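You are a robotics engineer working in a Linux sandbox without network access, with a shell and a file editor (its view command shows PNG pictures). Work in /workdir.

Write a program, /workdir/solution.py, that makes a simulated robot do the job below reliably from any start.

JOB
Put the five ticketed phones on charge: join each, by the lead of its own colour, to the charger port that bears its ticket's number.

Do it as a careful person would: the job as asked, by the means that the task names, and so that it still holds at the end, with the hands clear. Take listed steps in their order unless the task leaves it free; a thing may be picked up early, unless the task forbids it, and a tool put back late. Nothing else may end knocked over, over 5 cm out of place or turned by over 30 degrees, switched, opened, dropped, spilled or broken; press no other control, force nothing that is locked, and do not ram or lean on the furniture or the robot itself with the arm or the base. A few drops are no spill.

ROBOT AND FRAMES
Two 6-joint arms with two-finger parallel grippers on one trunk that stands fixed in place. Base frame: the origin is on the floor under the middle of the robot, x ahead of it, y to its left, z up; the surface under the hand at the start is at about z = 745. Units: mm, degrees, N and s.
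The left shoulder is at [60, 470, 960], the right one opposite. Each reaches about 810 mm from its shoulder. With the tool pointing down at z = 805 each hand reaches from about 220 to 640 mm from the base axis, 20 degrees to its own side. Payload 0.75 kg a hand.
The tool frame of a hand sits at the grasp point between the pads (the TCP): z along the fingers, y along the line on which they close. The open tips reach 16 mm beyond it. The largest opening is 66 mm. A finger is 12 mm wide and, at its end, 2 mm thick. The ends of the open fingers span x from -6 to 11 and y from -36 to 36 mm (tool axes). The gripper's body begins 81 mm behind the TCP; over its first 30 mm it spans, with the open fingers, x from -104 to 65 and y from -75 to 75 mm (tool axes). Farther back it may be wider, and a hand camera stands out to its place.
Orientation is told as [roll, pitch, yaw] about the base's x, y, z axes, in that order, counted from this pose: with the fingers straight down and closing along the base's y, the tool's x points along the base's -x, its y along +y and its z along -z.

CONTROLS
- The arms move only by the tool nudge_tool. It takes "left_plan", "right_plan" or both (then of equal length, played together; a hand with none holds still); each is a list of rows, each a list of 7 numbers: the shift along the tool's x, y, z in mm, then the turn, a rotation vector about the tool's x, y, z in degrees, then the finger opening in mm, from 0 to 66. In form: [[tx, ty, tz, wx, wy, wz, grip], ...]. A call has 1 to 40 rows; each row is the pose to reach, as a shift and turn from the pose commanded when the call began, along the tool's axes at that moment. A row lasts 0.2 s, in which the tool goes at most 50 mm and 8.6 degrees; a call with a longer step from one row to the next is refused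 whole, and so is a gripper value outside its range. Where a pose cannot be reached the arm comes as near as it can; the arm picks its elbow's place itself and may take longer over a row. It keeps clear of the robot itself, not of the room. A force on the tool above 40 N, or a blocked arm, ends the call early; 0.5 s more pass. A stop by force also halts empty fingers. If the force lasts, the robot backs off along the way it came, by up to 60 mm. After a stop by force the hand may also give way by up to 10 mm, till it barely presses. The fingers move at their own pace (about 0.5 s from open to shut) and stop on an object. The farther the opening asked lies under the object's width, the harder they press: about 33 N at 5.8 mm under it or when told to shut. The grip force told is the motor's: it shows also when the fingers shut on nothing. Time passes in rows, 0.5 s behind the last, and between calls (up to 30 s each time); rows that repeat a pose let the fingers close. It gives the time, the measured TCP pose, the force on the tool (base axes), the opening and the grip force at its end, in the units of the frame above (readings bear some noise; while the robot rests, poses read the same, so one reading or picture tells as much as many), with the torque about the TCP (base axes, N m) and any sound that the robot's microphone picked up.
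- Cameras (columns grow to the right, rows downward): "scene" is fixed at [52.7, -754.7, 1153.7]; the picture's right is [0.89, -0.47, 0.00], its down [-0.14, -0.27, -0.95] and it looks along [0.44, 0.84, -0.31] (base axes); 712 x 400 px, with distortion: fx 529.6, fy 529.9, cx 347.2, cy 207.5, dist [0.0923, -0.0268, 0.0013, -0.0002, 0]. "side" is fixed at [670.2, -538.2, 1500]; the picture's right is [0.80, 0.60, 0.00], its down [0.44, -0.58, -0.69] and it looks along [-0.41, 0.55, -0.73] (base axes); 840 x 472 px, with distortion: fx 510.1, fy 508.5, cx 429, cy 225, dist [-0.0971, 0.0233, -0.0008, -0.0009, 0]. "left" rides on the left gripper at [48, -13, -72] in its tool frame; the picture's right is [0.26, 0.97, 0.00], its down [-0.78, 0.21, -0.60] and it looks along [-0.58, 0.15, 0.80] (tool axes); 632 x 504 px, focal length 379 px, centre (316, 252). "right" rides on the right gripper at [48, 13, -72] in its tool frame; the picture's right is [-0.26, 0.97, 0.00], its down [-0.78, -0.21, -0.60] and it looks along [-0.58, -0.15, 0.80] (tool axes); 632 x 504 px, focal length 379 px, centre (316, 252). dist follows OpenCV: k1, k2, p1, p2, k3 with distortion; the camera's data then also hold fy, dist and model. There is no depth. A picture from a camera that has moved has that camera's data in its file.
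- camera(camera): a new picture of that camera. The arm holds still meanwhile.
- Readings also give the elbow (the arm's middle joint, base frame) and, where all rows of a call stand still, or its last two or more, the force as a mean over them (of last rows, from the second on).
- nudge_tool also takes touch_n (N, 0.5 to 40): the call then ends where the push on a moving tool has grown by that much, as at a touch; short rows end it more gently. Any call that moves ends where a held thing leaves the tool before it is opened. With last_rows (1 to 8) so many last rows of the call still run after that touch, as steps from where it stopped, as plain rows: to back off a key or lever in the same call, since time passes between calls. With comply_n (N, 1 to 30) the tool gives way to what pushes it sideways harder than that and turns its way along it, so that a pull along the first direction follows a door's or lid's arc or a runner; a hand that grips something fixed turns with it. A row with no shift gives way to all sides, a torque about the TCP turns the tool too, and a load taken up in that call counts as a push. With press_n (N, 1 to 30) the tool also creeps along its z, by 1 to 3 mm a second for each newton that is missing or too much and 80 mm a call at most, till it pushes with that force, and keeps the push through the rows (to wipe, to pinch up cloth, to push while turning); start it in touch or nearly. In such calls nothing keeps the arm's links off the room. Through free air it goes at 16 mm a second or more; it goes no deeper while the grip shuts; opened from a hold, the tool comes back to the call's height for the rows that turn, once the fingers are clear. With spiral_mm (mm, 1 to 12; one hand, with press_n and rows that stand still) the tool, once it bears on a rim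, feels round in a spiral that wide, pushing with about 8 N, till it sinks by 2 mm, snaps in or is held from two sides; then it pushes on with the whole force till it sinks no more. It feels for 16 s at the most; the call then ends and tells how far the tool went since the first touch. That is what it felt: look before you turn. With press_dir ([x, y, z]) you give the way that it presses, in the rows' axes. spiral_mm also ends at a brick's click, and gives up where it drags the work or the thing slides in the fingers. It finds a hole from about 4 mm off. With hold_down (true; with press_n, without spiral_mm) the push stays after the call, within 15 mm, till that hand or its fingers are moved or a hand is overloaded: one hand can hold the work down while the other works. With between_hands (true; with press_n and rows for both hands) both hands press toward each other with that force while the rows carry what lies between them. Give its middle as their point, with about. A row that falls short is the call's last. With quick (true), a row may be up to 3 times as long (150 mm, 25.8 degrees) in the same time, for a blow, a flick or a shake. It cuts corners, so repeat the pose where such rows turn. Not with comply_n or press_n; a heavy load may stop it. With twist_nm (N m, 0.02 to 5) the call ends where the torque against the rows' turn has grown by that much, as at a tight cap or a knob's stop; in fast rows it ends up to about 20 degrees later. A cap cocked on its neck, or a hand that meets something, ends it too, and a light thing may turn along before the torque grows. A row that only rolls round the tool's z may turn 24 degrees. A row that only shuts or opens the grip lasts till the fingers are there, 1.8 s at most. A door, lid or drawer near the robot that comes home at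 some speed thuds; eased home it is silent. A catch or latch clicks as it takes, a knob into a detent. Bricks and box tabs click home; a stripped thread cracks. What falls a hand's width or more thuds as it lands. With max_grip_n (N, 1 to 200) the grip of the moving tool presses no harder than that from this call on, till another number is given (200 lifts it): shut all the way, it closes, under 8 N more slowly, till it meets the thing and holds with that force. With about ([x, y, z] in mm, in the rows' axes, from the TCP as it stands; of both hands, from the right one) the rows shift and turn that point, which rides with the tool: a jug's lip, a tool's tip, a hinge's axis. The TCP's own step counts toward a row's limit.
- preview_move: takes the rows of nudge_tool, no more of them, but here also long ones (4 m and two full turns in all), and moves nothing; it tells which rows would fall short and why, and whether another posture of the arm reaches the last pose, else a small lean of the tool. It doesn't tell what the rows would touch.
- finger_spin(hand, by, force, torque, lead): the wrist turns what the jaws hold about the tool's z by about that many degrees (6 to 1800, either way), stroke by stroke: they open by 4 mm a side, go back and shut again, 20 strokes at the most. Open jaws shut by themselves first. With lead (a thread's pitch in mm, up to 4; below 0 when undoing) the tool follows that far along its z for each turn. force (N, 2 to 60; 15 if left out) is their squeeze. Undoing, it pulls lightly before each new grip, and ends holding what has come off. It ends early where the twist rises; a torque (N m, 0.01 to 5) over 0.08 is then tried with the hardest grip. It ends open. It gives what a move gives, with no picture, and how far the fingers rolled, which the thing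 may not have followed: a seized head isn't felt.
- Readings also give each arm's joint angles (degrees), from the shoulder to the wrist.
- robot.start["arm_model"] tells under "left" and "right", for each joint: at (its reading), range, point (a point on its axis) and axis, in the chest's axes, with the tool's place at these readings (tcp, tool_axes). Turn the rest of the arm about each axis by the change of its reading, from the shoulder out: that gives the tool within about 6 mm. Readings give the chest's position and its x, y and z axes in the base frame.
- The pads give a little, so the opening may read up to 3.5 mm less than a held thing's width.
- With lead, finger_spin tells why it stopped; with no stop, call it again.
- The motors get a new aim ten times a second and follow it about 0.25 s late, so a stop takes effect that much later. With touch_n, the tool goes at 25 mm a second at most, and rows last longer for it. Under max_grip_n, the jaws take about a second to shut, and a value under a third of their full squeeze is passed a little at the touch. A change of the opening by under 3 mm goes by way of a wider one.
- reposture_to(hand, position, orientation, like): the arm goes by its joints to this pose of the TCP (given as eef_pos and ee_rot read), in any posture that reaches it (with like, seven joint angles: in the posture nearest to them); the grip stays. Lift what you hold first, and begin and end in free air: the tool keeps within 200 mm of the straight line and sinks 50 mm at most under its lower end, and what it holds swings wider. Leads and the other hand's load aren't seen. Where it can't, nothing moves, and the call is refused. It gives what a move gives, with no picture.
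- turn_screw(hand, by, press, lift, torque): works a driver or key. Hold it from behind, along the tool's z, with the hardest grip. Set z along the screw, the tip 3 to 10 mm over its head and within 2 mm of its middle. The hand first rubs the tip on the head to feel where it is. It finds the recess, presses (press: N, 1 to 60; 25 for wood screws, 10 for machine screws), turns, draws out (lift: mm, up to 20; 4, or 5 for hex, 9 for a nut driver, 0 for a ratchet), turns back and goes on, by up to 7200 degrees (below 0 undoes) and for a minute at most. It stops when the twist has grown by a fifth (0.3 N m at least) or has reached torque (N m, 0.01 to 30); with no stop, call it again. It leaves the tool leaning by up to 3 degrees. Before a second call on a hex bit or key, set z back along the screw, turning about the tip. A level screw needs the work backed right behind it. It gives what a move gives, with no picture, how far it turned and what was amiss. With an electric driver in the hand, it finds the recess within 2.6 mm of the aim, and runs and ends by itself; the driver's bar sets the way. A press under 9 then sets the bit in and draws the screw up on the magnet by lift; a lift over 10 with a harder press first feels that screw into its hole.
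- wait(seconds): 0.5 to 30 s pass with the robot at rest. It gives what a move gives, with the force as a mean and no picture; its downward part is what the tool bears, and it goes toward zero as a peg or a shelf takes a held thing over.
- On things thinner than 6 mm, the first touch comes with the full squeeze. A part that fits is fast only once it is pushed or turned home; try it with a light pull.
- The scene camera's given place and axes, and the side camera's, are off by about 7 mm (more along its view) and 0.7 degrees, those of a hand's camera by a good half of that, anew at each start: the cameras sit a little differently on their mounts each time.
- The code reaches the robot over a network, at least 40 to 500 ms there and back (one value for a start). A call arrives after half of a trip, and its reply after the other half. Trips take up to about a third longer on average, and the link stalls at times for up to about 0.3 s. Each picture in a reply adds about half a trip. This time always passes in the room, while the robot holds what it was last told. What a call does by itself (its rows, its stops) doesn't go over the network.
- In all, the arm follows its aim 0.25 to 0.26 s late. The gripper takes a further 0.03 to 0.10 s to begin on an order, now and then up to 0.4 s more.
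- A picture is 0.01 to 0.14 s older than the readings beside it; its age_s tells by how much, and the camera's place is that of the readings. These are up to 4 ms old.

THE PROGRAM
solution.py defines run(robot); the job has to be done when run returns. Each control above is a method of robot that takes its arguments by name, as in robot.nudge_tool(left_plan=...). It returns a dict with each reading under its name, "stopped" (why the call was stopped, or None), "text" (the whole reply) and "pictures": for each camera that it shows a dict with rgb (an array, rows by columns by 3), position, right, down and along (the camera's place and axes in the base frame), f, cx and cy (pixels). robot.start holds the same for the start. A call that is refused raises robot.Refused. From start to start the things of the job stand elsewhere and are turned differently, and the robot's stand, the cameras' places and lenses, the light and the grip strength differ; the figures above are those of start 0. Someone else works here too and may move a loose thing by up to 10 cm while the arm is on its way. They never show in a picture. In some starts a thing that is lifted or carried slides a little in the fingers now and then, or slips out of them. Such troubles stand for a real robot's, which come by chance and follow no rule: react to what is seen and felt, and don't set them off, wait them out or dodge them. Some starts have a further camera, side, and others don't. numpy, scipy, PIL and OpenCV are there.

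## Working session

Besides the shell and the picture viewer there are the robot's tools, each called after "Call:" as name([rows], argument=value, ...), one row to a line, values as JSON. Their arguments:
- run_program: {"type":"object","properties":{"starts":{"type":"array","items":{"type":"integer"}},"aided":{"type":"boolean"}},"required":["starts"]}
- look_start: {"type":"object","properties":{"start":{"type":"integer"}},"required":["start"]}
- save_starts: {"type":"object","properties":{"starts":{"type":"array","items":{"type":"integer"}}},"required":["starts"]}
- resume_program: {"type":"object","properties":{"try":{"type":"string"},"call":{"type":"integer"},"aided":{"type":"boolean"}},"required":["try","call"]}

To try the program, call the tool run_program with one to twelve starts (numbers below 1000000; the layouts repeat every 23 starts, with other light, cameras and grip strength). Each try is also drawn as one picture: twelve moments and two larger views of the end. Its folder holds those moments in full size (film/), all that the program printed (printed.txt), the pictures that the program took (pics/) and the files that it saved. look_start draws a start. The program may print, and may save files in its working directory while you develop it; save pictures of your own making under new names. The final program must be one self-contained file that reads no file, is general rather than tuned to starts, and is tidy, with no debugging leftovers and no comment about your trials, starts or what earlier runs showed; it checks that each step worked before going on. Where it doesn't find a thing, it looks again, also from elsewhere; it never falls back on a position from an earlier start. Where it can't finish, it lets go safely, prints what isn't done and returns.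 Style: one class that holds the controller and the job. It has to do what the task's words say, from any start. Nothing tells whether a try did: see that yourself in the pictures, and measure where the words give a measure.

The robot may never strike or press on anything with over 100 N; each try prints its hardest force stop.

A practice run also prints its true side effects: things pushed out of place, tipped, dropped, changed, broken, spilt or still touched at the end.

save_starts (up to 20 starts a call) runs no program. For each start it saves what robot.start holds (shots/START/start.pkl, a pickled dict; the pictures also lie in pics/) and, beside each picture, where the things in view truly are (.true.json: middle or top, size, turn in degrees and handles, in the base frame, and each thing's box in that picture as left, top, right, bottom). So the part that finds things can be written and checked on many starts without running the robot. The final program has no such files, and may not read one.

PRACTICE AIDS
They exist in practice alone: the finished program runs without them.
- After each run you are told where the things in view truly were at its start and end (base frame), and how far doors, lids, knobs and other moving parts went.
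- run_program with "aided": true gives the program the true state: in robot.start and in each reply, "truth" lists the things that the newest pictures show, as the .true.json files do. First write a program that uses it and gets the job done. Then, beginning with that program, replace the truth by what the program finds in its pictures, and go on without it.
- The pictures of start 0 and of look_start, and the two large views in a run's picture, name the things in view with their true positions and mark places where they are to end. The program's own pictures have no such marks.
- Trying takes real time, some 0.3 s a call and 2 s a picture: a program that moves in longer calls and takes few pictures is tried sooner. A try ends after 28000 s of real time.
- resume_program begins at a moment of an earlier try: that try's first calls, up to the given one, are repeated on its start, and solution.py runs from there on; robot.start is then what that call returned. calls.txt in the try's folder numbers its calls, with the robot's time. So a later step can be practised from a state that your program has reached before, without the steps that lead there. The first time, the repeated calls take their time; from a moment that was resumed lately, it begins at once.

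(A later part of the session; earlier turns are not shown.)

```bash
cd /workdir && cat src/c_sight.py src/d_things.py
```

```text
    # ------------------------------------------------------------------ sight

    def new_view(self, arm, picture):
        """A picture with the table's grey made white, split into channels and classes of colour."""
        rgb = cv2.GaussianBlur(np.asarray(picture["rgb"], np.float32), (0, 0), 0.7)
        high = rgb.max(2)
        if arm.white is None:
            arm.white = np.median(rgb[(high > 0.5 * np.percentile(high, 85)) & (rgb.min(2) > 0.78 * high)], 0)
        rgb, glare = rgb / arm.white, np.clip((high - 235) / 15, 0, 1)
        hue, saturation, high = cv2.split(cv2.cvtColor(rgb, cv2.COLOR_RGB2HSV))
        chroma = saturation * high
        classes = np.full(hue.shape, OTHER, np.uint8)
        classes[(saturation < 0.15) & (high > 0.55)] = GREY
        classes[(np.abs(hue - 30) < 8) & (saturation > 0.25) & (saturation < 0.62) & (high > 0.25)] = WOOD
        brownish = (hue > 13) & (hue < 60) & ((hue < 38) | (saturation < 0.5))
        classes[(saturation > 0.3) & (high > 0.3) & ~brownish] = PAINT
        classes[(high < 0.5) & (chroma < 0.09)] = DARK
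        view = SimpleNamespace(focal=picture["f"], centre=np.array([picture["cx"], picture["cy"]]), hue=hue,
                               channels=[high - chroma, high, (rgb[..., 0] - rgb[..., 2]) * 1.5, chroma, None],
                               classes=classes, glare=glare, size=np.array(hue.shape[::-1]))
        view.covered = self.finger_mask(arm, view)
        return view

    def finger_mask(self, arm, view):
        """The pixels that the hand itself, or the plug in it, takes up."""
        hulls = [(FINGER_HULL + (0, arm.width / 2, 0)) * (1, side, 1) for side in (-1, 1)]
        hulls = [np.int32(project(view, self.mount(arm), hull)) for hull in hulls]
        mask = cv2.morphologyEx(np.uint8(view.classes == DARK), cv2.MORPH_OPEN, np.ones((25, 25)))
        mask[:max(hull[0, 1] for hull in hulls) + 15] = 0
        for hull in hulls:
            cv2.fillConvexPoly(mask, cv2.convexHull(hull), 1)
        mask = cv2.dilate(mask, np.ones((5, 5)))
        if arm.held:
            (length, width, height), nose = arm.held.size.body, arm.held.size.nose
            for box in (corners((-length - 40, 0), width, height), corners((0, nose[0]), *nose[1:])):
                fill(mask, view, self.mount(arm), carry(arm.held.in_hand, box), 1)
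        return mask

    def look(self, arm):
        """Takes a picture, and corrects the arm's estimate by what it shows of the rack."""
        reply = self.robot.camera(camera=arm.name)
        self.listen(reply)
        picture = reply["pictures"][arm.name]
        arm.joints = self.backward(arm, self.camera_reading(picture) @ inverse(arm.mount), arm.joints)[0]
        view = self.new_view(arm, picture)
        self.age_estimate(arm)
        view.rack_points = self.sight_rack(arm, view)
        view.camera = self.camera(arm)
        return view

    def age_estimate(self, arm):
        """The slack of the joints is the less known, the farther they have moved."""
        kept = np.ones(len(arm.state))
        kept[SLACK] = 0.97 * np.exp(-np.linalg.norm(arm.joints - arm.last_seen) / (70 * DEG))
        arm.state, arm.last_seen = arm.state * kept, arm.joints
        arm.covariance = arm.covariance * np.outer(kept, kept) + np.diag((1 - kept ** 2) * FIRST_SPREAD ** 2)

    @staticmethod
    def match_edges(view, camera, edges, reach, hidden):
        """Seeks each edge point across its edge; gives the points, where they were found and the edges' normals."""
        outward = unit(np.cross(edges.tangent, edges.point - camera[:3, 3]))
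        outward *= -np.sign(np.sum(outward * edges.higher, 1, keepdims=True))
        points = edges.point + outward * edges.radius[:, None]
        pixels = project(view, camera, points)
        normals = unit(project(view, camera, points + edges.tangent) - pixels)[:, ::-1] * (-1, 1)
        normals *= np.sign(np.sum((pixels - project(view, camera, points + outward)) * normals, 1, keepdims=True))
        shown = edges.shown & np.all((pixels > 4) & (pixels < view.size - 5), 1)
        shown &= (points - camera[:3, 3]) @ camera[:3, 2] > 20
        offsets = np.arange(-reach - 1.5, reach + 1.6, 0.5)
        lines = pixels[:, None] + offsets[:, None] * normals[:, None]
        profiles = np.zeros(lines.shape[:2])
        for channel in set(edges.channel):
            profiles[edges.channel == channel] = sample(view.channels[channel], lines[edges.channel == channel])
        rise, offsets = profiles[:, 4:] - profiles[:, :-4], offsets[3:-3]
        best = np.argmax(rise[:, 1:-1] * (1 - 0.4 * (offsets / reach) ** 2), 1)
        left, peak, right = (rise[np.arange(len(rise)), best + k] for k in range(3))
        fraction = np.clip(0.5 * (left - right) / np.minimum(left - 2 * peak + right, -1e-6), -1, 1)
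        hits = pixels + (offsets[best] + 0.5 * fraction)[:, None] * normals
        if hidden is not None:
            shown &= ~sample(hidden, hits[:, None] + np.array([[-2], [0], [2]]) * normals[:, None]).any(1)
        found = shown & (peak > 0.07) & (peak >= np.maximum(left, right))
        return points[found], hits[found], normals[found], shown.sum()

    def fit_edges(self, view, camera_at, edges_from, prior, covariance, guess, reaches, hidden=None):
        """Finds the parameters at which a model's edges lie on those of the picture."""
        information, spread = np.linalg.inv(covariance), np.sqrt(np.diag(covariance))
        result = SimpleNamespace(value=prior, covariance=covariance, agreeing=0, share=0.0)
        for reach in reaches:
            camera = camera_at(guess)
            points, hits, normals, shown = self.match_edges(view, camera, edges_from(camera[:3, 3]), reach, hidden)
            if len(points) < 8:
                return result
            for _ in range(2):
                misses, jacobian = slope(lambda at: np.sum((project(view, camera_at(at), points) - hits) * normals, 1),
                                         guess, spread * 1e-3)
                scale = 0.5 * reach
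                weighted = jacobian.T / (1 + (misses / scale) ** 2) ** 2 / scale ** 2
                system = weighted @ jacobian + information
                guess = guess - np.linalg.solve(system, weighted @ misses + information @ (guess - prior))
        agreeing = np.sum(np.abs(misses) < 1.2)
        return SimpleNamespace(value=guess, covariance=np.linalg.inv(system), agreeing=agreeing, share=agreeing / shown)

    def sight_fingers(self, arm):
        """Finds where the camera sits on the hand, from the outline of the open fingers."""
        view = self.new_view(arm, self.robot.start["pictures"][arm.name])
        view.channels[HIGH] = np.minimum(view.channels[HIGH], 1.0)
        edges, smooth = finger_edges(arm.width), cv2.GaussianBlur(np.minimum(view.channels[HIGH], 0.6), (0, 0), 2)
        shifts = np.array(list(itertools.product(range(-14, 15), range(-14, 15), range(-12, 13, 3))), float)
        points = edges.point - (shifts @ arm.mount[:3, :3].T)[:, None]
        across = unit(np.cross(edges.tangent, edges.point - arm.mount[:3, 3]))
        across *= np.sign(np.sum(across * edges.higher, 1, keepdims=True))
        contrast = sum(side * sample(smooth, project(view, arm.mount, points + side * across), 0.4) for side in (-1, 1))
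        guess = arm.state.copy()
        guess[MOUNT][3:] = shifts[contrast.sum(1).argmax()]
        fit = self.fit_edges(view, lambda state: self.mount(arm, state), lambda eye: edges,
                             arm.state, arm.covariance, guess, (8, 5, 3, 2, 1.5))
        if fit.share > 0.4:
            arm.state, arm.covariance = fit.value, fit.covariance

    def sight_rack(self, arm, view):
        """Corrects the estimate by the rack's edges; gives the number of edge points that agree with it."""
        camera = self.camera(arm)
        _, jacobian = slope(lambda state: twist(inverse(camera) @ self.camera(arm, state)),
                            arm.state, FIRST_SPREAD * 1e-3)
        doubt = jacobian @ arm.covariance @ jacobian.T
        distance = np.hypot(camera[0, 3], camera[2, 3] - HOLE_HEIGHT)
        blur = view.focal * np.sqrt(np.trace(doubt[:3, :3]) + np.trace(doubt[3:, 3:]) / distance ** 2)
        guess, needed, taken = arm.state, 12, {plug.hole for plug in self.plugs if plug.seated}
        if blur > 15:
            guess = guess + arm.covariance @ jacobian.T @ np.linalg.solve(doubt, self.seek_rack(view, camera, doubt))
            needed = 80
        reaches = [reach for reach in (10, 7, 4, 3, 2, 2) if reach < max(4 * blur, 5)]
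        fit = self.fit_edges(view, lambda state: self.camera(arm, state), lambda eye: rack_edges(eye, taken),
                             arm.state, arm.covariance, guess, reaches, view.covered)
        if fit.agreeing < needed or fit.share < 0.45:
            return 0
        arm.state, arm.covariance = fit.value, fit.covariance
        return fit.agreeing

    def seek_rack(self, view, camera, doubt):
        """The change of the camera's pose at which the rack's colours best match the picture."""
        points, kinds = rack_patches()
        local = carry(inverse(camera), points)
        scores = [cv2.GaussianBlur(np.float32((view.classes == kind) * 2.0 - 0.7) * (1 - view.covered), (0, 0), 2)
                  for kind in range(OTHER)]
        changes = self.random.multivariate_normal(np.zeros(6), doubt, 12000)
        for scatter in (0.3, 0.2, 0.12, 0.07, 0.04, 0.02, 0):
            seen = (local - changes[:, None, 3:]) @ Rotation.from_rotvec(changes[:, :3]).as_matrix()
            pixels = project(view, np.eye(4), seen)
            score = sum(sample(image, pixels[:, kinds == kind]).sum(1) for kind, image in enumerate(scores))
            score -= np.sum(changes @ np.linalg.inv(doubt) * changes, 1)
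            best = changes[np.argsort(-score)[:60]]
            spread = np.cov(best.T) * 0.2 + np.diag([0.05] * 3 + [20] * 3) ** 2 * scatter ** 2
            changes = np.r_[best, best.repeat(40, 0) + self.random.multivariate_normal(np.zeros(6), spread, 2400)]
        return best[0]

    # ------------------------------------------------------------------ tickets and plugs

    @staticmethod
    def patch(view, middle, half, shape):
        """The pixels of a level rectangle, or None if the picture does not show all of it."""
        x, y = np.meshgrid(*(np.linspace(h, -h, count) for h, count in zip(half, shape)), indexing="ij")
        pixels = project(view, view.camera, np.dstack([x, y, 0 * x]) + middle)
        hidden = sample(view.covered, pixels, 1).any()
        return None if hidden or blocked(view.camera[:3, 3], np.array([middle], float), *CHARGER)[0] else pixels

    @staticmethod
    def new_lead(number, views):
        """A lead with the colour that the pictures show round the front of its phone, where there is no glare."""
        front, pixels = corners((0, 12), 50, PHONE[2]) + (0, BAYS[number], HOLE_HEIGHT), []
        for view in views:
            painted = fill(np.zeros_like(view.classes), view, view.camera, front, 1) * (view.classes == PAINT) > 0
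            strengths = view.channels[CHROMA] / (view.channels[HIGH] + DIMNESS)
            pixels.append([image[painted] for image in (view.hue * DEG, strengths, view.glare)])
        hues, strengths, glare = np.hstack(pixels)
        clear = glare <= np.percentile(glare, 3)
        return SimpleNamespace(number=number, strength=np.percentile(strengths[clear], 70),
                               hue=np.arctan2(np.median(np.sin(hues[clear])), np.median(np.cos(hues[clear]))))

    @staticmethod
    def new_plug(lead, kind, hole):
        """A plug that has not been seen yet; the search for it begins before its hole."""
        return SimpleNamespace(name=f"the {kind} plug for bay {lead.number + 1}", lead=lead, kind=kind, hole=hole,
                               size=PLUGS[kind], pose=frame(shift=(-100, hole, 0)), seated=False, seen=False,
                               turns=0, setbacks=0, ways=[], mistakes=[], spots=[])

    def read_tickets(self, views):
        """Pairs each phone with the port whose label looks like its ticket's number; False if one is not seen well."""
        def clearest(middle, half, shape):
            seen = [(view, self.patch(view, middle, half, shape)) for view in views]
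            seen = [(view, pixels) for view, pixels in seen if pixels is not None]
            return max(seen, key=lambda pair: np.prod(np.ptp(pair[1], axis=(0, 1))), default=None)

        tickets = [clearest((35.5, y, 47), (16, 12), (33, 25)) for y in BAYS]
        labels = [clearest((17.7, y, 70), (16.6, 13.1), (39, 31)) for y in PORTS]
        if any(seen is None for seen in tickets + labels):
            return False
        tickets, labels = ([sample(view.channels[HIGH], pixels) for view, pixels in seen] for seen in (tickets, labels))
        likeness = np.array([[cv2.matchTemplate(label, ticket, cv2.TM_CCOEFF_NORMED).max() for label in labels]
                             for ticket in tickets])
        bays, ports = linear_sum_assignment(-likeness)
        if likeness[bays, ports].min() < 0.7:
            return False
        for number, port in enumerate(ports):
            lead = self.new_lead(number, views)
            large, small = self.new_plug(lead, "large", PORTS[port]), self.new_plug(lead, "small", BAYS[number])
            large.partner, small.partner, lead.plugs = small, large, (large, small)
            self.leads.append(lead)
            self.plugs += [large, small]
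        return True

    @staticmethod
    def tint(view, lead, strictness=2):
        """How strongly each pixel shows a lead's colour; without strictness, blurred edges stay where they are.

        Glare shifts the hue, so it is judged less strictly.
        """
        away = view.hue * np.float32(DEG) - np.float32(lead.hue)
        likeness = np.cos(away) - strictness * (1 - 0.75 * view.glare) * np.abs(np.sin(away))
        return 3 * view.channels[CHROMA] * (np.maximum(likeness, 0) if strictness else likeness)

    def chart(self, view):
        """Sorts a picture's pixels by the leads' colours, and draws what it shows of the table into the map."""
        view.labels = np.full(view.hue.shape, FREE, np.uint8)
        for lead in self.leads:
            view.labels[self.tint(view, lead) > 1.2 * lead.strength * (view.channels[HIGH] + DIMNESS)] = lead.number
        free, round_it = view.labels == FREE, np.ones((7, 7))
        view.labels[free & (cv2.erode(view.labels, round_it) < cv2.dilate(view.labels * ~free, round_it))] = SEAM
        rays = unit(np.dstack([np.indices(view.size).T - view.centre, np.full(view.hue.shape, view.focal)]))
        too_far = -rays @ view.camera[2, :3] < max(0.42, view.camera[2, 3] / 450)
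        view.loose = np.where(too_far | (view.covered > 0), np.uint8(UNSEEN), view.labels)
        for number, bay in enumerate(BAYS):
            phone = corners((-2, PHONE[0]), *PHONE[1:]) + (0, bay, HOLE_HEIGHT)
            case = fill(np.full_like(view.labels, UNSEEN), view, view.camera, phone, number)
            view.loose[case == view.labels] = UNSEEN
        for plug in self.plugs:
            if plug.seated:
                fill(view.loose, view, view.camera, carry(seat_of(plug), corners((-28, 0), 20, 10)), UNSEEN)
        view.layers = [layer(view, height, 2) for height in LAYERS]
        view.table = layer(view, LAYERS[0])
        self.table = np.where(view.table == UNSEEN, self.table, view.table)
        self.views.append(view)

    def lumps(self, lead):
        """Places where the recent pictures agree on a lump of a lead's colour, thicker than its cable."""
        scores, found = [], []
        for number, height in enumerate(LAYERS):
            total, least, count = 0, 1, 0
            for labels in (view.layers[number] for view in self.views):
                own, leads, unseen = (cv2.GaussianBlur(np.float32(part), (0, 0), 2.25)
                                      for part in (labels == lead.number, labels < FREE, labels == UNSEEN))
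                bulk = own / (1 - 0.7 * (leads - own)) - 3 * np.maximum(cv2.blur(own, (31, 31)) - 0.25, 0)
                seen = unseen < 0.3
                total, least, count = total + bulk * seen, np.minimum(least, np.where(seen, bulk, 1)), count + seen
            scores.append((count > (number > 0)) * (total / np.maximum(count, 1) + least) / 2 - height / 1000)
        best = np.max(scores, 0)
        while len(found) < 8 and best.max() > 0.42:
            row, column = np.unravel_index(best.argmax(), best.shape)
            height = LAYERS[np.argmax([score[row, column] for score in scores])]
            found.append(np.r_[MAP_CORNER + (2 * row, 2 * column), height])
            cv2.circle(best, (int(column), int(row)), 7, 0, -1)
        return found

    def spot_plug(self, plug):
        """Where the recent pictures most likely show a loose plug, or None."""
        loose, best = [end for end in plug.lead.plugs if not end.seated], None
        fits = [self.refit(end) for end in loose if end.seen]
        for place in [None, *self.lumps(plug.lead)]:
            if place is not None:
                fits += [self.fit_plug(end, *guess) for end in loose for guess in self.guesses(end, place)]
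            fits = sorted(filter(None, fits), key=lambda fit: -fit.merit)
            distinct = (fit for fit in fits if fit is fits[0] or apart(fit.pose, fits[0].pose) > 12)
            best = next((fit for fit in distinct if fit.plug is plug), None)
            if best and best.quality > 0.85:
                break
        return best

    def refit(self, plug):
        return self.fit_plug(plug, angles_of(plug.pose), middle_of(plug.pose))

    def witnesses(self, place):
        """The recent pictures that show all round a place; the three closest, the closest first."""
        ring = place + grid((-14, 0, 14), (-14, 0, 14), (0,))[None]
        views = [view for view in self.views if (place - view.camera[:3, 3]) @ view.camera[:3, 2] > 20
                 and np.sum(sample(view.loose, project(view, view.camera, ring), UNSEEN) == UNSEEN) < 4]
        return sorted(views, key=lambda view: np.linalg.norm(place - view.camera[:3, 3]))[:3]

    @staticmethod
    def match_stencil(views, plug, angles, places):
        """How well a plug's stencil matches the pictures at each of some angles, and at which of the places."""
        worth = np.array([[0.6] * FREE + [1, 0], [0.3] * FREE + [-1, 0]])
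        worth[:, plug.lead.number] = -1, 1
        turns = Rotation.from_euler("xyz", angles, degrees=True).as_matrix()
        above = places[:, 2] - resting_height(plug.size, turns)[:, None]
        scores = np.minimum(above + 1, 0) / 20 - np.clip(above, 0, 25) / 400 - np.abs(angles) @ [[0.0005], [0.001], [0]]
        for view in views:
            points, weights = plug_stencil(plug.size, unit(places.mean(0) - view.camera[:3, 3]) @ turns)
            points = np.float32(points @ turns.transpose(0, 2, 1))[:, None] + np.float32(places[:, None])
            pixels = project(view, view.camera, points)
            labels = sample(view.loose, pixels.reshape(-1, len(weights), 2), UNSEEN)
            scores += (worth[np.int8(weights > 0), labels] @ np.abs(weights)).reshape(scores.shape) / len(views)
        return scores.max(1), places[scores.argmax(1)]

    def guesses(self, plug, place):
        """Two ways, of different headings, in which a plug may lie near a place: its angles and its middle."""
        steps = np.arange(-10, 10.1, 2.5)
        angles = grid((0, 90), (0, -35, 35) if place[2] > 10 else (0,), range(0, 360, 15))
        scores, places = self.match_stencil(self.witnesses(place), plug, angles, place + grid(steps, steps, (0,)))
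        first = scores.argmax()
        second = np.argmax(scores * (np.cos((angles[:, 2] - angles[first, 2]) * DEG) < 0.7))
        least = max(0.4, scores[first] - 0.2)
        return [(angles[index], places[index]) for index in (first, second) if scores[index] > least]

    def fit_plug(self, plug, angles, place):
        """Fits a loose plug: first its stencil to its colour in several pictures, then its outline to the closest."""
        views = self.witnesses(place)
        if not views:
            return None
        view, ray = views[0], place - views[0].camera[:3, 3]
        ways = np.array([(1, 0, 0), (0, 1, 0), ray / ray[2]])
        for scale in (1, 1, 1, 0.5, 0.25):
            steps = np.array([0, -scale, scale])
            turns = grid((0, 90), angles[1] + 14 * steps, angles[2] + 8 * steps)
            shifts = grid(2 * steps, 2 * steps, 7 * steps) @ ways
            scores, places = self.match_stencil(views, plug, turns, place + shifts)
            angles, place = turns[scores.argmax()], places[scores.argmax()]
        if scores.max() < 0.45:
            return None
        guess = frame(Rotation.from_euler("xyz", angles, degrees=True).as_rotvec(), place)
        guess = shifted(guess, ways[2] * max(resting_height(plug.size, guess[:3, :3]) - place[2], -2))
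        guess = guess @ frame(shift=(plug.size.body[0] / 2, 0, 0))
        view.channels[TINT] = self.tint(view, plug.lead)
        hidden = np.uint8((view.loose != FREE) & (view.loose != plug.lead.number))
        reaches = np.maximum(np.array([3, 2, 1.2, 0.8]) * view.focal / np.linalg.norm(ray), 2)
        fit = self.fit_edges(view, lambda change: inverse(nudged(guess, change)) @ view.camera,
                             lambda eye: plug_edges(eye, plug.size), np.zeros(6),
                             np.diag([3 * DEG, 5 * DEG, 5 * DEG, 3, 2, 2]) ** 2, np.zeros(6), reaches, hidden)
        pose = nudged(guess, fit.value) if fit.share > 0.45 else guess
        quality = 0.7 * scores.max() + 0.3 * fit.share
        merit = quality - 0.1 * sum(apart(pose, mistake) < 10 for mistake in plug.mistakes[-3:])
        if plug.seen:
            merit += 0.15 * (same_place(pose, plug.pose) and quality > 0.6) - min(apart(pose, plug.pose), 150) / 2500
        close = sum(np.linalg.norm(place - each.camera[:3, 3]) < 2 * NEAR_LOOK for each in views)
        return SimpleNamespace(plug=plug, pose=pose, quality=quality, merit=merit, close_looks=close)

    def sight_held_plug(self, arm, view):
        """Finds how the plug sits between the fingers, squarely if their opening allows; False if it is not seen."""
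        plug, middle, opening = arm.held, frame(shift=(-12, 0, 0)), arm.width + PAD_GIVE
        last = cant_of(inverse(plug.in_hand))
        square = plug.in_hand @ middle @ frame((last * DEG, 0, 0))
        spread = np.diag([5 * DEG, 12 * DEG, 2 * DEG, 5, 0.4, 4]) ** 2

        def placed(change):
            return nudged(square, np.r_[0, change[1:]]) @ frame((-change[0], 0, 0)) @ inverse(middle)

        def fitted(cant, guess, reaches):
            return self.fit_edges(view, lambda change: inverse(placed(change)) @ self.mount(arm),
                                  lambda eye: plug_edges(eye, plug.size, placed(guess), opening),
                                  np.r_[cant * DEG, np.zeros(5)], spread, guess, reaches)

        def fitting(cants, tolerance):
            widths = np.abs(np.c_[np.cos(np.radians(cants)), np.sin(np.radians(cants))]) @ plug.size.body[1:]
            return [cant for cant, width in zip(cants, widths) if abs(width - opening) < tolerance]

        view.channels[TINT], fits = self.tint(view, plug.lead), []
        cants = fitting((last, 0, 90), 1.0) or fitting((last, *sorted(range(-75, 91, 15), key=abs)), 1.5)
        for cant, (pitch, along, up) in itertools.product(cants, HELD_GUESSES):
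            fit = fitted(cant, np.array([cant * DEG, pitch * DEG, 0, along, 0, up]), (12, 8, 5, 3))
            fits.append((fit.share * fit.agreeing * (1 - abs(cant - last) / 400), cant, fit))
            if fit.share > (0.72 if abs(cant) < 8 else 0.85):
                break
        _, cant, best = max(fits, key=lambda entry: entry[0], default=(0, 0, None))
        if best is None or best.share < 0.5:
            return False
        view.channels[TINT] = self.tint(view, plug.lead, 0)
        plug.in_hand = placed(fitted(cant, best.value, (2, 2, 2)).value)
        return True

    def draped(self, arm, view, lead, points):
        """Whether a picture shows another lead at some points that ride with the tool."""
        labels = sample(view.labels, project(view, self.mount(arm), points[None]), UNSEEN)
        return np.mean((labels < SEAM) & (labels != lead.number)) > 0.06

    @staticmethod
    def sight_phone(view, plug):
        """Where a picture shows the front of a small plug's phone, or None."""
        poses = [phone_pose(plug.hole, drawn, False) for drawn in np.arange(-3, 80, 0.5)]
        poses += [phone_pose(plug.hole + y, drawn, True) for drawn, y in grid(range(46, 155, 2), range(-12, 13, 3))]
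        own, stencil = np.float32(view.labels == plug.lead.number), phone_stencil()
        own[view.covered > 0] = np.nan
        placed = (np.array([carry(pose, points) for pose in poses]) for points in stencil)
        inside, outside = (sample(own, project(view, view.camera, points), np.nan) for points in placed)
        scores = np.nan_to_num(inside - outside).mean(1)
        return poses[scores.argmax()] if scores.max() > 0.3 else None

    def sight_seat(self, view, plug):
        """How much more of a plug's colour than of bare ground a picture shows at its hole, and its gap or None."""
        hole = self.sight_phone(view, plug) if plug.kind == "small" else None
        hole = seat_of(plug) if hole is None else hole
        seats = [hole @ frame((0, 0, swing * DEG)) for swing in (0, -6, 6, -12, 12)]
        backs = np.array([carry(seat, grid((-21, -18, -15, -12), (-4, 0, 4), (4,))) for seat in seats])
        shown = np.where(view.covered > 0, np.uint8(UNSEEN), view.labels)
        labels = sample(shown, project(view, view.camera, backs), UNSEEN)
        presence = np.mean(labels == plug.lead.number, 1) - np.mean(labels == FREE, 1)
        seat, view.channels[TINT] = seats[presence.argmax()], self.tint(view, plug.lead)
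        fit = self.fit_edges(view, lambda change: inverse(nudged(seat, change)) @ view.camera,
                             lambda eye: plug_edges(eye, plug.size), np.zeros(6),
                             np.diag([3 * DEG, 4 * DEG, 5 * DEG, 4, 1, 0.5]) ** 2, np.zeros(6), (12, 8, 5, 3, 2),
                             np.uint8((shown != FREE) & (shown != plug.lead.number)))
        return presence.max(), -fit.value[3] if fit.share > 0.5 and fit.covariance[3, 3] < 1 else None
```

```bash
cd /workdir && cat dev.py xa.py mk.sh mkfinal.sh ed.py; cat off.py; cat e1.py; ls runs | tail -14; ls runs/024_start42 | head -50
```

```text
import pickle, os, time, traceback
np.set_printoptions(suppress=True, linewidth=200, precision=1)
COL = ['purple', 'green', 'blue', 'yellow', 'red']
def say(*a): print(*a, file=open('notes.txt', 'a'))
def fmt(T): return '%s %s' % (T[:3, 3].round(1), Rotation.from_matrix(T[:3, :3] * [-1, 1, -1]).as_euler('xyz', degrees=True).round(1))
def fmp(T): return 'None' if T is None else '%s %s' % (T[:3, 3].round(1), Rotation.from_matrix(T[:3, :3]).as_euler('xyz', degrees=True).round(1))
def nm(p): return '%s %s' % (p.kind, COL[p.lead.number])
class Spy:
    def __init__(s, robot): s.r = robot; s.start = robot.start; s.n = 0; s.truth = {}; s.last = robot.start; s.Refused = robot.Refused; s.c = None; s.tn = {}
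    def __getattr__(s, name):
        f = getattr(s.r, name)
        def call(**k):
            rep = f(**k); s.n += 1
            for t in rep.get('truth', []):
                s.truth[t['name']] = t; s.tn[t['name']] = s.n
                if 'phone' in t['name'] and s.c is None: s.c = round((t['centre'][1] - BAYS[COL.index(t['name'].split()[0])] - 5) / 50) * 50 + 5
            if name != 'camera':
                s.last = rep
                if rep.get('stopped'): say('    STOPPED', s.n, rep['stopped'])
                if 'heard' in rep['text']: say('    heard', s.n, [l for l in rep['text'].split('\n') if 'heard' in l])
            return rep
        return call
class Dev(ChargingJob):
    def save(s, tag):
        d = {k: v for k, v in s.__dict__.items() if k not in ('robot', 'views', 'troubles')}
        pickle.dump((s.robot.n, d), open('ck%04d.pkl' % s.robot.n, 'wb')); say('CK', s.robot.n, 't%.0f' % s.robot.last['time'], tag)
    def follow(s, arm, path):
        q0 = arm.joints
        try: super().follow(arm, path)
        finally: say('  #%d %s t%.0f' % (s.robot.n, arm.name[0], s.robot.last['time']), fmt(s.tool(arm)), 'want', ((path[-1] - q0)[:3] / DEG * 100).round().astype(int), 'miss', ((arm.joints - path[-1]) / DEG * 100).round().astype(int), 'F', arm.force, 'w', arm.width, 'j5 %.0f' % (arm.joints[4] / DEG), s.robot.last['stopped'] or '')
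    def trim(s, arm, point, place):
        super().trim(arm, point, place); say('     trim to', np.array(place), 'off', carry(s.tool(arm), point) - place, 'fr', (arm.friction[:3] / DEG * 100).round())
    def sight_rack(s, arm, view):
        a = s.tool(arm); view.n = s.robot.n
        pickle.dump((s.robot.n, s.arms.index(arm) if False else int(arm is s.arms[1]), {k: v for k, v in s.__dict__.items() if k not in ('robot', 'table', 'views', 'troubles')}, {k: t for k, t in s.robot.truth.items() if s.robot.tn[k] == s.robot.n}, s.robot.c), open('looks.pkl', 'ab'))
        n = super().sight_rack(arm, view); d = twist(inverse(a) @ s.tool(arm))
        say('  #%d look %s' % (s.robot.n, arm.name[0]), n, (d[:3] / DEG).round(1), d[3:].round(1)); return n
    def survey(s):
        super().survey()
        for p in s.plugs: say('SURVEY', nm(p), p.hole, fmp(p.pose), true_plug(s, p, 99))
    def take_turn(s, plug):
        super().take_turn(plug); say('TRIED', nm(plug), plug.seated, 't%.0f' % s.robot.last['time'])
    def advance(s, plug, *a):
        s.save('ADVANCE ' + nm(plug))
        if s.robot.last['time'] > s.limit: raise TimeoutError
        try: return super().advance(plug, *a)
        except Exception as e: say('SETBACK', nm(plug), repr(e)); raise
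    def find(s, plug):
        super().find(plug); say(' found', nm(plug), fmp(plug.pose), true_plug(s, plug))
    def spot_plug(s, plug):
        t = time.process_time(); f = super().spot_plug(plug)
        say('   fit', nm(plug), f and '%s q %.2f m %.2f looks %d' % (fmp(f.pose), f.quality, f.merit, f.close_looks), 'cpu %.1f' % (time.process_time() - t))
        return f
    def approach(s, arm, plug, grip):
        g = super().approach(arm, plug, grip); say('   approach', fmp(plug.pose), true_plug(s, plug), 'goal', fmt(g)); return g
    def settle(s, arm, goal, tolerance):
        r = super().settle(arm, goal, tolerance); say('   settled %.1f above' % r); return r
    def sight_seat(s, view, plug):
        r = super().sight_seat(view, plug); say('   seat', nm(plug), r, true_plug(s, plug)); return r
    def plan_pass(s, giver, front):
        t = time.process_time(); p = super().plan_pass(giver, front); say(' MEETING', front, np.round(covered_by(inverse(giver.held.in_hand)), 1), p and (fmt(p[0]), fmt(p[1])), 'cpu %.1f' % (time.process_time() - t)); return p
    def hand_over(s, giver, *a):
        say(' PASS from', giver.name); r = super().hand_over(giver, *a); say(' PASSED t%.0f' % s.robot.last['time']); return r
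    def draped(s, *a):
        r = super().draped(*a)
        if r: say('   DRAPED')
        return r
    def recover(s, arm):
        say('   recover', arm.name); super().recover(arm)
    def working_order(s):
        c = s.crossings(); say('CROSS', ['%s/%s %d:%d' % (COL[a], COL[b], c[a, b], c[b, a]) for a in range(5) for b in range(a) if c[a, b] + c[b, a]])
        o = super().working_order(); say('ORDER', [nm(p) for p in o]); return o
    def plan_leg(s, plug):
        t = time.process_time(); l = super().plan_leg(plug); l is None and say(' noleg'); l and say(' leg', l.arm.name, l.way, 'cost %.1f grip %.1f' % (l.cost, l.grip.cost), fmt(l.grip.pose), l.grip.opening, 'behind', l.grip.behind, 'draw %.0f' % np.linalg.norm(l.grip.draw), 'body' if l.grip.on_body else 'CABLE', 'cpu %.1f' % (time.process_time() - t)); return l
    def free_spot(s, *a):
        t = time.process_time(); p = super().free_spot(*a); say(' spot', fmp(p), 'cpu %.1f' % (time.process_time() - t)); return p
    def set_grip(s, arm, width):
        super().set_grip(arm, width); say(' grip', width, '->', arm.width, s.robot.last[arm.name + '_grip_force'], 'F', arm.force)
    def sight_held_plug(s, arm, view):
        ok = super().sight_held_plug(arm, view); p = arm.held
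        say(' held', ok, fmt(inverse(p.in_hand)), fmp(s.tool(arm) @ p.in_hand), true_plug(s, p)); return ok
    def send(s, arm, commands):
        try: super().send(arm, commands)
        finally:
            if s.feeding: p = arm.held; say('      #%d tip' % s.robot.n, carry(s.tool(arm), nose_tip(p)) - (0, p.hole, 40), 'F', arm.force, 'e', ((arm.command - arm.joints - s.softness(arm, arm.joints)[0]) / DEG).round(1), 'w', arm.width)
    feeding = False; limit = 1e9
    def feed(s, arm, mouth):
        p = arm.held; a = carry(s.tool(arm), nose_tip(p)) - (0, p.hole, 40); s.feeding = True; n = s.robot.n
        try: d = super().feed(arm, mouth)
        finally: s.feeding = False
        say(' FEED', arm.name, nm(p), mouth - (p.hole, 40), 'from', a, 'to', carry(s.tool(arm), nose_tip(p)) - (0, p.hole, 40), 'SNAP' if s.snapped else 'no', d, 'calls', s.robot.n - n)
        if s.peek:
            keep = p.in_hand, arm.state, arm.covariance; s.sight_held_plug(arm, s.look(arm)); p.in_hand, arm.state, arm.covariance = keep
        return d
    peek = False
    def inspect(s, th):
        s.save('INSPECT' if th else 'PHONES'); super().inspect(th)
        if th: say('INSPECTED', [nm(p) for p in s.plugs if not p.seated])
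    def sight_phone(s, view, plug):
        r = super().sight_phone(view, plug); t = s.robot.truth.get(COL[plug.lead.number] + ' phone')
        say('   phone', COL[plug.lead.number], fmp(r), t and np.array(t['centre']) - (600, (s.robot.c or 0) + plug.hole, 785)); return r
    def covers(s, plug, track):
        if not hasattr(track[0], "bare"): return super().covers(plug, track)
        r = super().covers(plug, track)
        say('   covers', [(b, int(r[1][np.abs(r[0] - b) < 2].min()), int(r[1][np.abs(r[0] - b) < 2].max())) for b in range(-5, 171, 5) if np.any(np.abs(r[0] - b) < 2)]); return r
    def succeeds(s, subject, step, *a):
        def wrapped(*a):
            try: step(*a)
            except s.troubles as e:
                if subject.startswith('look'): say('SETBACK inspect', repr(e))
                raise
        return super().succeeds(subject, wrapped, *a)
def resume(robot, path):
    j = Dev.__new__(Dev); n, d = pickle.load(open(path, 'rb')); j.__dict__.update(d); j.robot = Spy(robot); j.robot.n = n; j.views = []; j.troubles = (RuntimeError, ValueError, cv2.error, robot.Refused)
    for arm in j.arms:
        if arm.name + '_eef_pos' in robot.start:
            q = arm.joints; j.take_readings(arm, robot.start); arm.command = arm.command + arm.joints - q
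    return j
def true_plug(j, plug, age=0):
    name = nm(plug) + ' plug'; t = j.robot.truth.get(name)
    if not t or j.robot.tn[name] < j.robot.n - age: return ''
    a = (t['yaw'] + 90) * DEG; d = (plug.size.body[0] - plug.size.nose[0]) / 2
    return 'TRUE %s yaw %s tilt %s' % ((np.array(t['centre']) - (525, j.robot.c or 0, 745) + (d * np.cos(a), d * np.sin(a), 0)).round(1), t['yaw'] + 90, '%s z%s' % (t.get('tilt'), np.array(t.get('foot_top_z', [0, 0])) - 745))
def run(robot):
    Dev.limit = 2200
    try: Dev(Spy(robot)).work()
    except TimeoutError: say('TIMEOUT')
    except Exception: say(traceback.format_exc()); raise
    say('END')
#!/bin/bash
cd /workdir && cat src/[a-y]_*.py dev.py "$1" > solution.py && python -m py_compile solution.py
#!/bin/bash
cd /workdir && cat src/[a-y]_*.py final_run.py > solution.py && python -m py_compile solution.py
def sub(p,a,b):
    p='/workdir/'+p; s=open(p).read(); assert s.count(a)==1,(p,s.count(a),a); open(p,'w').write(s.replace(a,b))
A,B,C,D,E='src/a_head.py','src/b_arm.py','src/c_sight.py','src/d_things.py','src/e_job.py'
import pickle,json,glob,cv2,numpy as np,time,sys
np.set_printoptions(suppress=True,linewidth=190,precision=2)
exec(''.join(open(f).read() for f in sorted(glob.glob('/workdir/src/[a-y]_*.py'))))
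def getpic(path):
    c=json.load(open(path[:-4]+'.json')); c['rgb']=cv2.imread(path)[:,:,::-1]; return c
class Fake:
    def __init__(s,st): s.start=pickle.load(open(f'/workdir/shots/{st}/start.pkl','rb'))
    def camera(s,camera): return {'pictures':{camera:getpic(s.path)}}
def replay(job,arm,path):
    job.robot.path=path; v=job.look(arm); v.path=path; return v
from tools import montage,zoom
def dots(im,v,cam,P,col,s=1,r=1):
    for u in project(v,cam,np.array(P,float)):
        if np.abs(u).max()<3000: cv2.circle(im,tuple(int(round(x)) for x in (u+.5)*s-.5),r,col,-1)
    return im
def raw(v,s=1): return cv2.resize(cv2.imread(v.path),None,fx=s,fy=s,interpolation=cv2.INTER_CUBIC)
PAL=np.array([(0,0,0),(200,200,200),(40,80,120),(255,0,255),(0,100,0)],np.uint8)
def looks(run):
    f=open(f'/workdir/runs/{run}/looks.pkl','rb'); L=[]
    while True:
        try: L.append(pickle.load(f))
        except EOFError: break
    P=sorted(p for p in glob.glob(f'/workdir/runs/{run}/pics/*.png') if not p.split('/')[-1].startswith('000_') and ('left' in p or 'right' in p))
    P.sort(key=lambda p:int(p.split('/')[-1].split('_')[0]))
    P=P[-len(L):] if len(P)>len(L) else P
    return {l[0]:(l,p) for l,p in zip(L,P)}
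HUE=[-92,128,-138,45,1]
COL = ['purple', 'green', 'blue', 'yellow', 'red']
def nm(p): return '%s %s' % (p.kind, COL[p.lead.number])
def again(entry, chart=False, rack=True):
    import copy
    (n,a,d,truth,c),p=entry; job=ChargingJob.__new__(ChargingJob); job.__dict__.update(copy.deepcopy(d)); job.table=np.full(MAP_SHAPE,UNSEEN,np.uint8); job.views=[]; job.troubles=(RuntimeError,)
    arm=job.arms[a]; v=job.new_view(arm,getpic(p)); v.path=p; v.rack_points=job.sight_rack(arm,v) if rack else 0; v.camera=job.camera(arm); v.truth=truth; v.c=c; v.n=n
    if chart: job.chart(v)
    return job,arm,v
def truepos(v,plug):
    t=v.truth.get(nm(plug)+' plug')
    if not t: return None
    a=(t['yaw']+90)*DEG; d=(plug.size.body[0]-plug.size.nose[0])/2; up=(t.get('tilt',90)-90)*DEG
    return np.array(t['centre'])-(525,v.c,745)+d*np.array([np.cos(a)*np.cos(up),np.sin(a)*np.cos(up),np.sin(up)]), t['yaw']+90, t.get('tilt',90)-90
MP=np.array([(200,50,150),(0,200,0),(255,80,0),(0,220,255),(0,0,255),(255,255,255),(180,180,180),(0,0,0)],np.uint8)
def fmp(T): return 'None' if T is None else '%s %s' % (T[:3, 3].round(1), Rotation.from_matrix(T[:3, :3]).as_euler('xyz', degrees=True).round(1))
def outline(im,v,pose,size,s,col=(0,255,255)):
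    cam=inverse(pose)@v.camera; e=plug_edges(cam[:3,3],size)
    o=unit(np.cross(e.tangent,e.point-cam[:3,3])); o*=-np.sign((o*e.higher).sum(1,keepdims=True)); P=e.point+o*e.radius[:,None]
    dots(im,v,cam,P[e.shown],col,s); dots(im,v,cam,P[~e.shown],(0,0,255),s); return im
def crop(im,v,P,s,n=400):
    u=project(v,v.camera,np.array([P],float))[0]*s; return cv2.getRectSubPix(im,(n,n),(float(u[0]),float(u[1])))
import off
from off import *
import copy,sys
run=sys.argv[1]; L=looks(run); st=run.split('start')[1]
notes=open(f'runs/{run}/notes.txt').read()
import re
first=int(re.search(r'CK (\d+)',notes).group(1))
S=[n for n in L if n<=first]
orig=off.getpic
def scaled(p,g):
    c=orig(p); c['rgb']=np.clip(c['rgb']*g+np.random.default_rng(0).normal(0,1.0*(g<1),c['rgb'].shape),0,255).astype(np.uint8); return c
(n,a,d,truth,c),p=L[S[0]]; w0=[None,None]
for n in S: w0[L[n][0][1]]=L[n][0][2]['arms'][L[n][0][1]].white
ref={}
for level in [None]+[[float(y) for y in x.split(",")] for x in sys.argv[2:]]:
    G=[1 if level is None else l/w.mean() for w,l in zip(w0,level or (0,0))]
    job=ChargingJob.__new__(ChargingJob); job.__dict__.update(copy.deepcopy(L[S[0]][0][2]))
    job.robot=SimpleNamespace(start={'pictures':{k:scaled(f'runs/{run}/pics/000_{k}.png' if glob.glob(f'runs/{run}/pics/000_{k}.png') else f'shots/{st}/pics/000_{k}.png',g) for k,g in zip(('left','right'),G)}})
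    W=[];M=[]
    for arm in job.arms:
        arm.white=None; arm.width=66.0; arm.state[MOUNT]=0; arm.covariance=np.diag(FIRST_SPREAD**2); job.sight_fingers(arm); W.append(arm.white); M.append(arm.state[MOUNT][3:].copy())
    def redo(n,leads=None,chart=False):
        e=copy.deepcopy(L[n]); a=e[0][1]; e[0][2]['arms'][a].white=W[a]
        if leads:
            for l,m in zip(e[0][2]['leads'],leads): l.hue,l.strength=m.hue,m.strength
        for arm in e[0][2]['arms']: arm.friction=FRICTION
        off.getpic=lambda p:scaled(p,G[a]); return again(e,chart)
    V=[];T={}
    for n in S:
        j,a,v=redo(n); V.append(v); T.update(v.truth)
    j.leads,j.plugs=[],[]; ok=j.read_tickets([v for v,n in zip(V,S) if not L[n][0][2]['leads'] and v.rack_points])
    print('LEVEL',level,'white',np.round(W).ravel(),'mount',np.round(M,1).ravel(),'rack',[int(v.rack_points) for v in V])
    print('   tickets',ok,[p.hole for p in j.plugs[::2]],[(round(l.hue/DEG),round(float(l.strength),2)) for l in j.leads])
    if not ok: continue
    for v in V: j.chart(v)
    v.truth=T; out=[]
    for p in j.plugs:
        f=j.spot_plug(p); t=truepos(v,p)
        out.append('%.2f/%.1f'%(f.quality,min(np.linalg.norm((f.pose[:3,3]-t[0])[:2]),99)) if f and t else 'NONE')
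    print('   plugs',out); leads=j.leads
    H=[int(m.group(1)) for m in re.finditer(r'#(\d+) look .*\n held True',notes)][::3]; D=[];bad=[]
    for n in H:
        j,a,v=redo(n,leads); ok=j.sight_held_plug(a,v); tip=carry(j.tool(a),nose_tip(a.held))
        if level is None: ref[n]=tip
        if ok: D.append(np.abs(tip-ref[n]).max())
        else: bad.append((n,nm(a.held)))
    print('   held',len(H),'diff',np.percentile(D,[50,90,100]),'unseen',bad)
    H=[(int(m.group(1)),m.group(2)) for m in re.finditer(r'#(\d+) look .*\n(?:   phone.*\n)?   seat (\w+ \w+)',notes)]; out=[]
    for n,name in H:
        j,a,v=redo(n,leads,True); r=j.sight_seat(v,[p for p in j.plugs if nm(p)==name][0]); out.append('%.1f/%s'%(r[0],'-' if r[1] is None else '%.1f'%r[1]))
    print('   seats',out)
023_start45
023_start53
024_start25
024_start28
024_start29
024_start31
024_start32
024_start34
024_start35
024_start36
024_start37
024_start40
024_start42
024_start56
calls.txt
ck0037.pkl
ck0089.pkl
ck0131.pkl
ck0156.pkl
ck0159.pkl
ck0253.pkl
ck0274.pkl
ck0276.pkl
ck0314.pkl
ck0369.pkl
ck0424.pkl
ck0446.pkl
ck0453.pkl
ck0469.pkl
ck0476.pkl
ck0533.pkl
ck0573.pkl
ck0633.pkl
ck0686.pkl
ck0717.pkl
ck0728.pkl
ck0739.pkl
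ck0748.pkl
ck0759.pkl
ck0768.pkl
ck0779.pkl
ck0790.pkl
ck0801.pkl
ck0812.pkl
ck0823.pkl
ck0832.pkl
ck0843.pkl
ck0852.pkl
ck0863.pkl
ck0872.pkl
ck0883.pkl
ck0892.pkl
ck0903.pkl
ck0912.pkl
ck0923.pkl
ck0932.pkl
ck0943.pkl
ck0952.pkl
ck0963.pkl
ck0976.pkl
ck0987.pkl
ck0996.pkl
ck1007.pkl
ck1016.pkl
```

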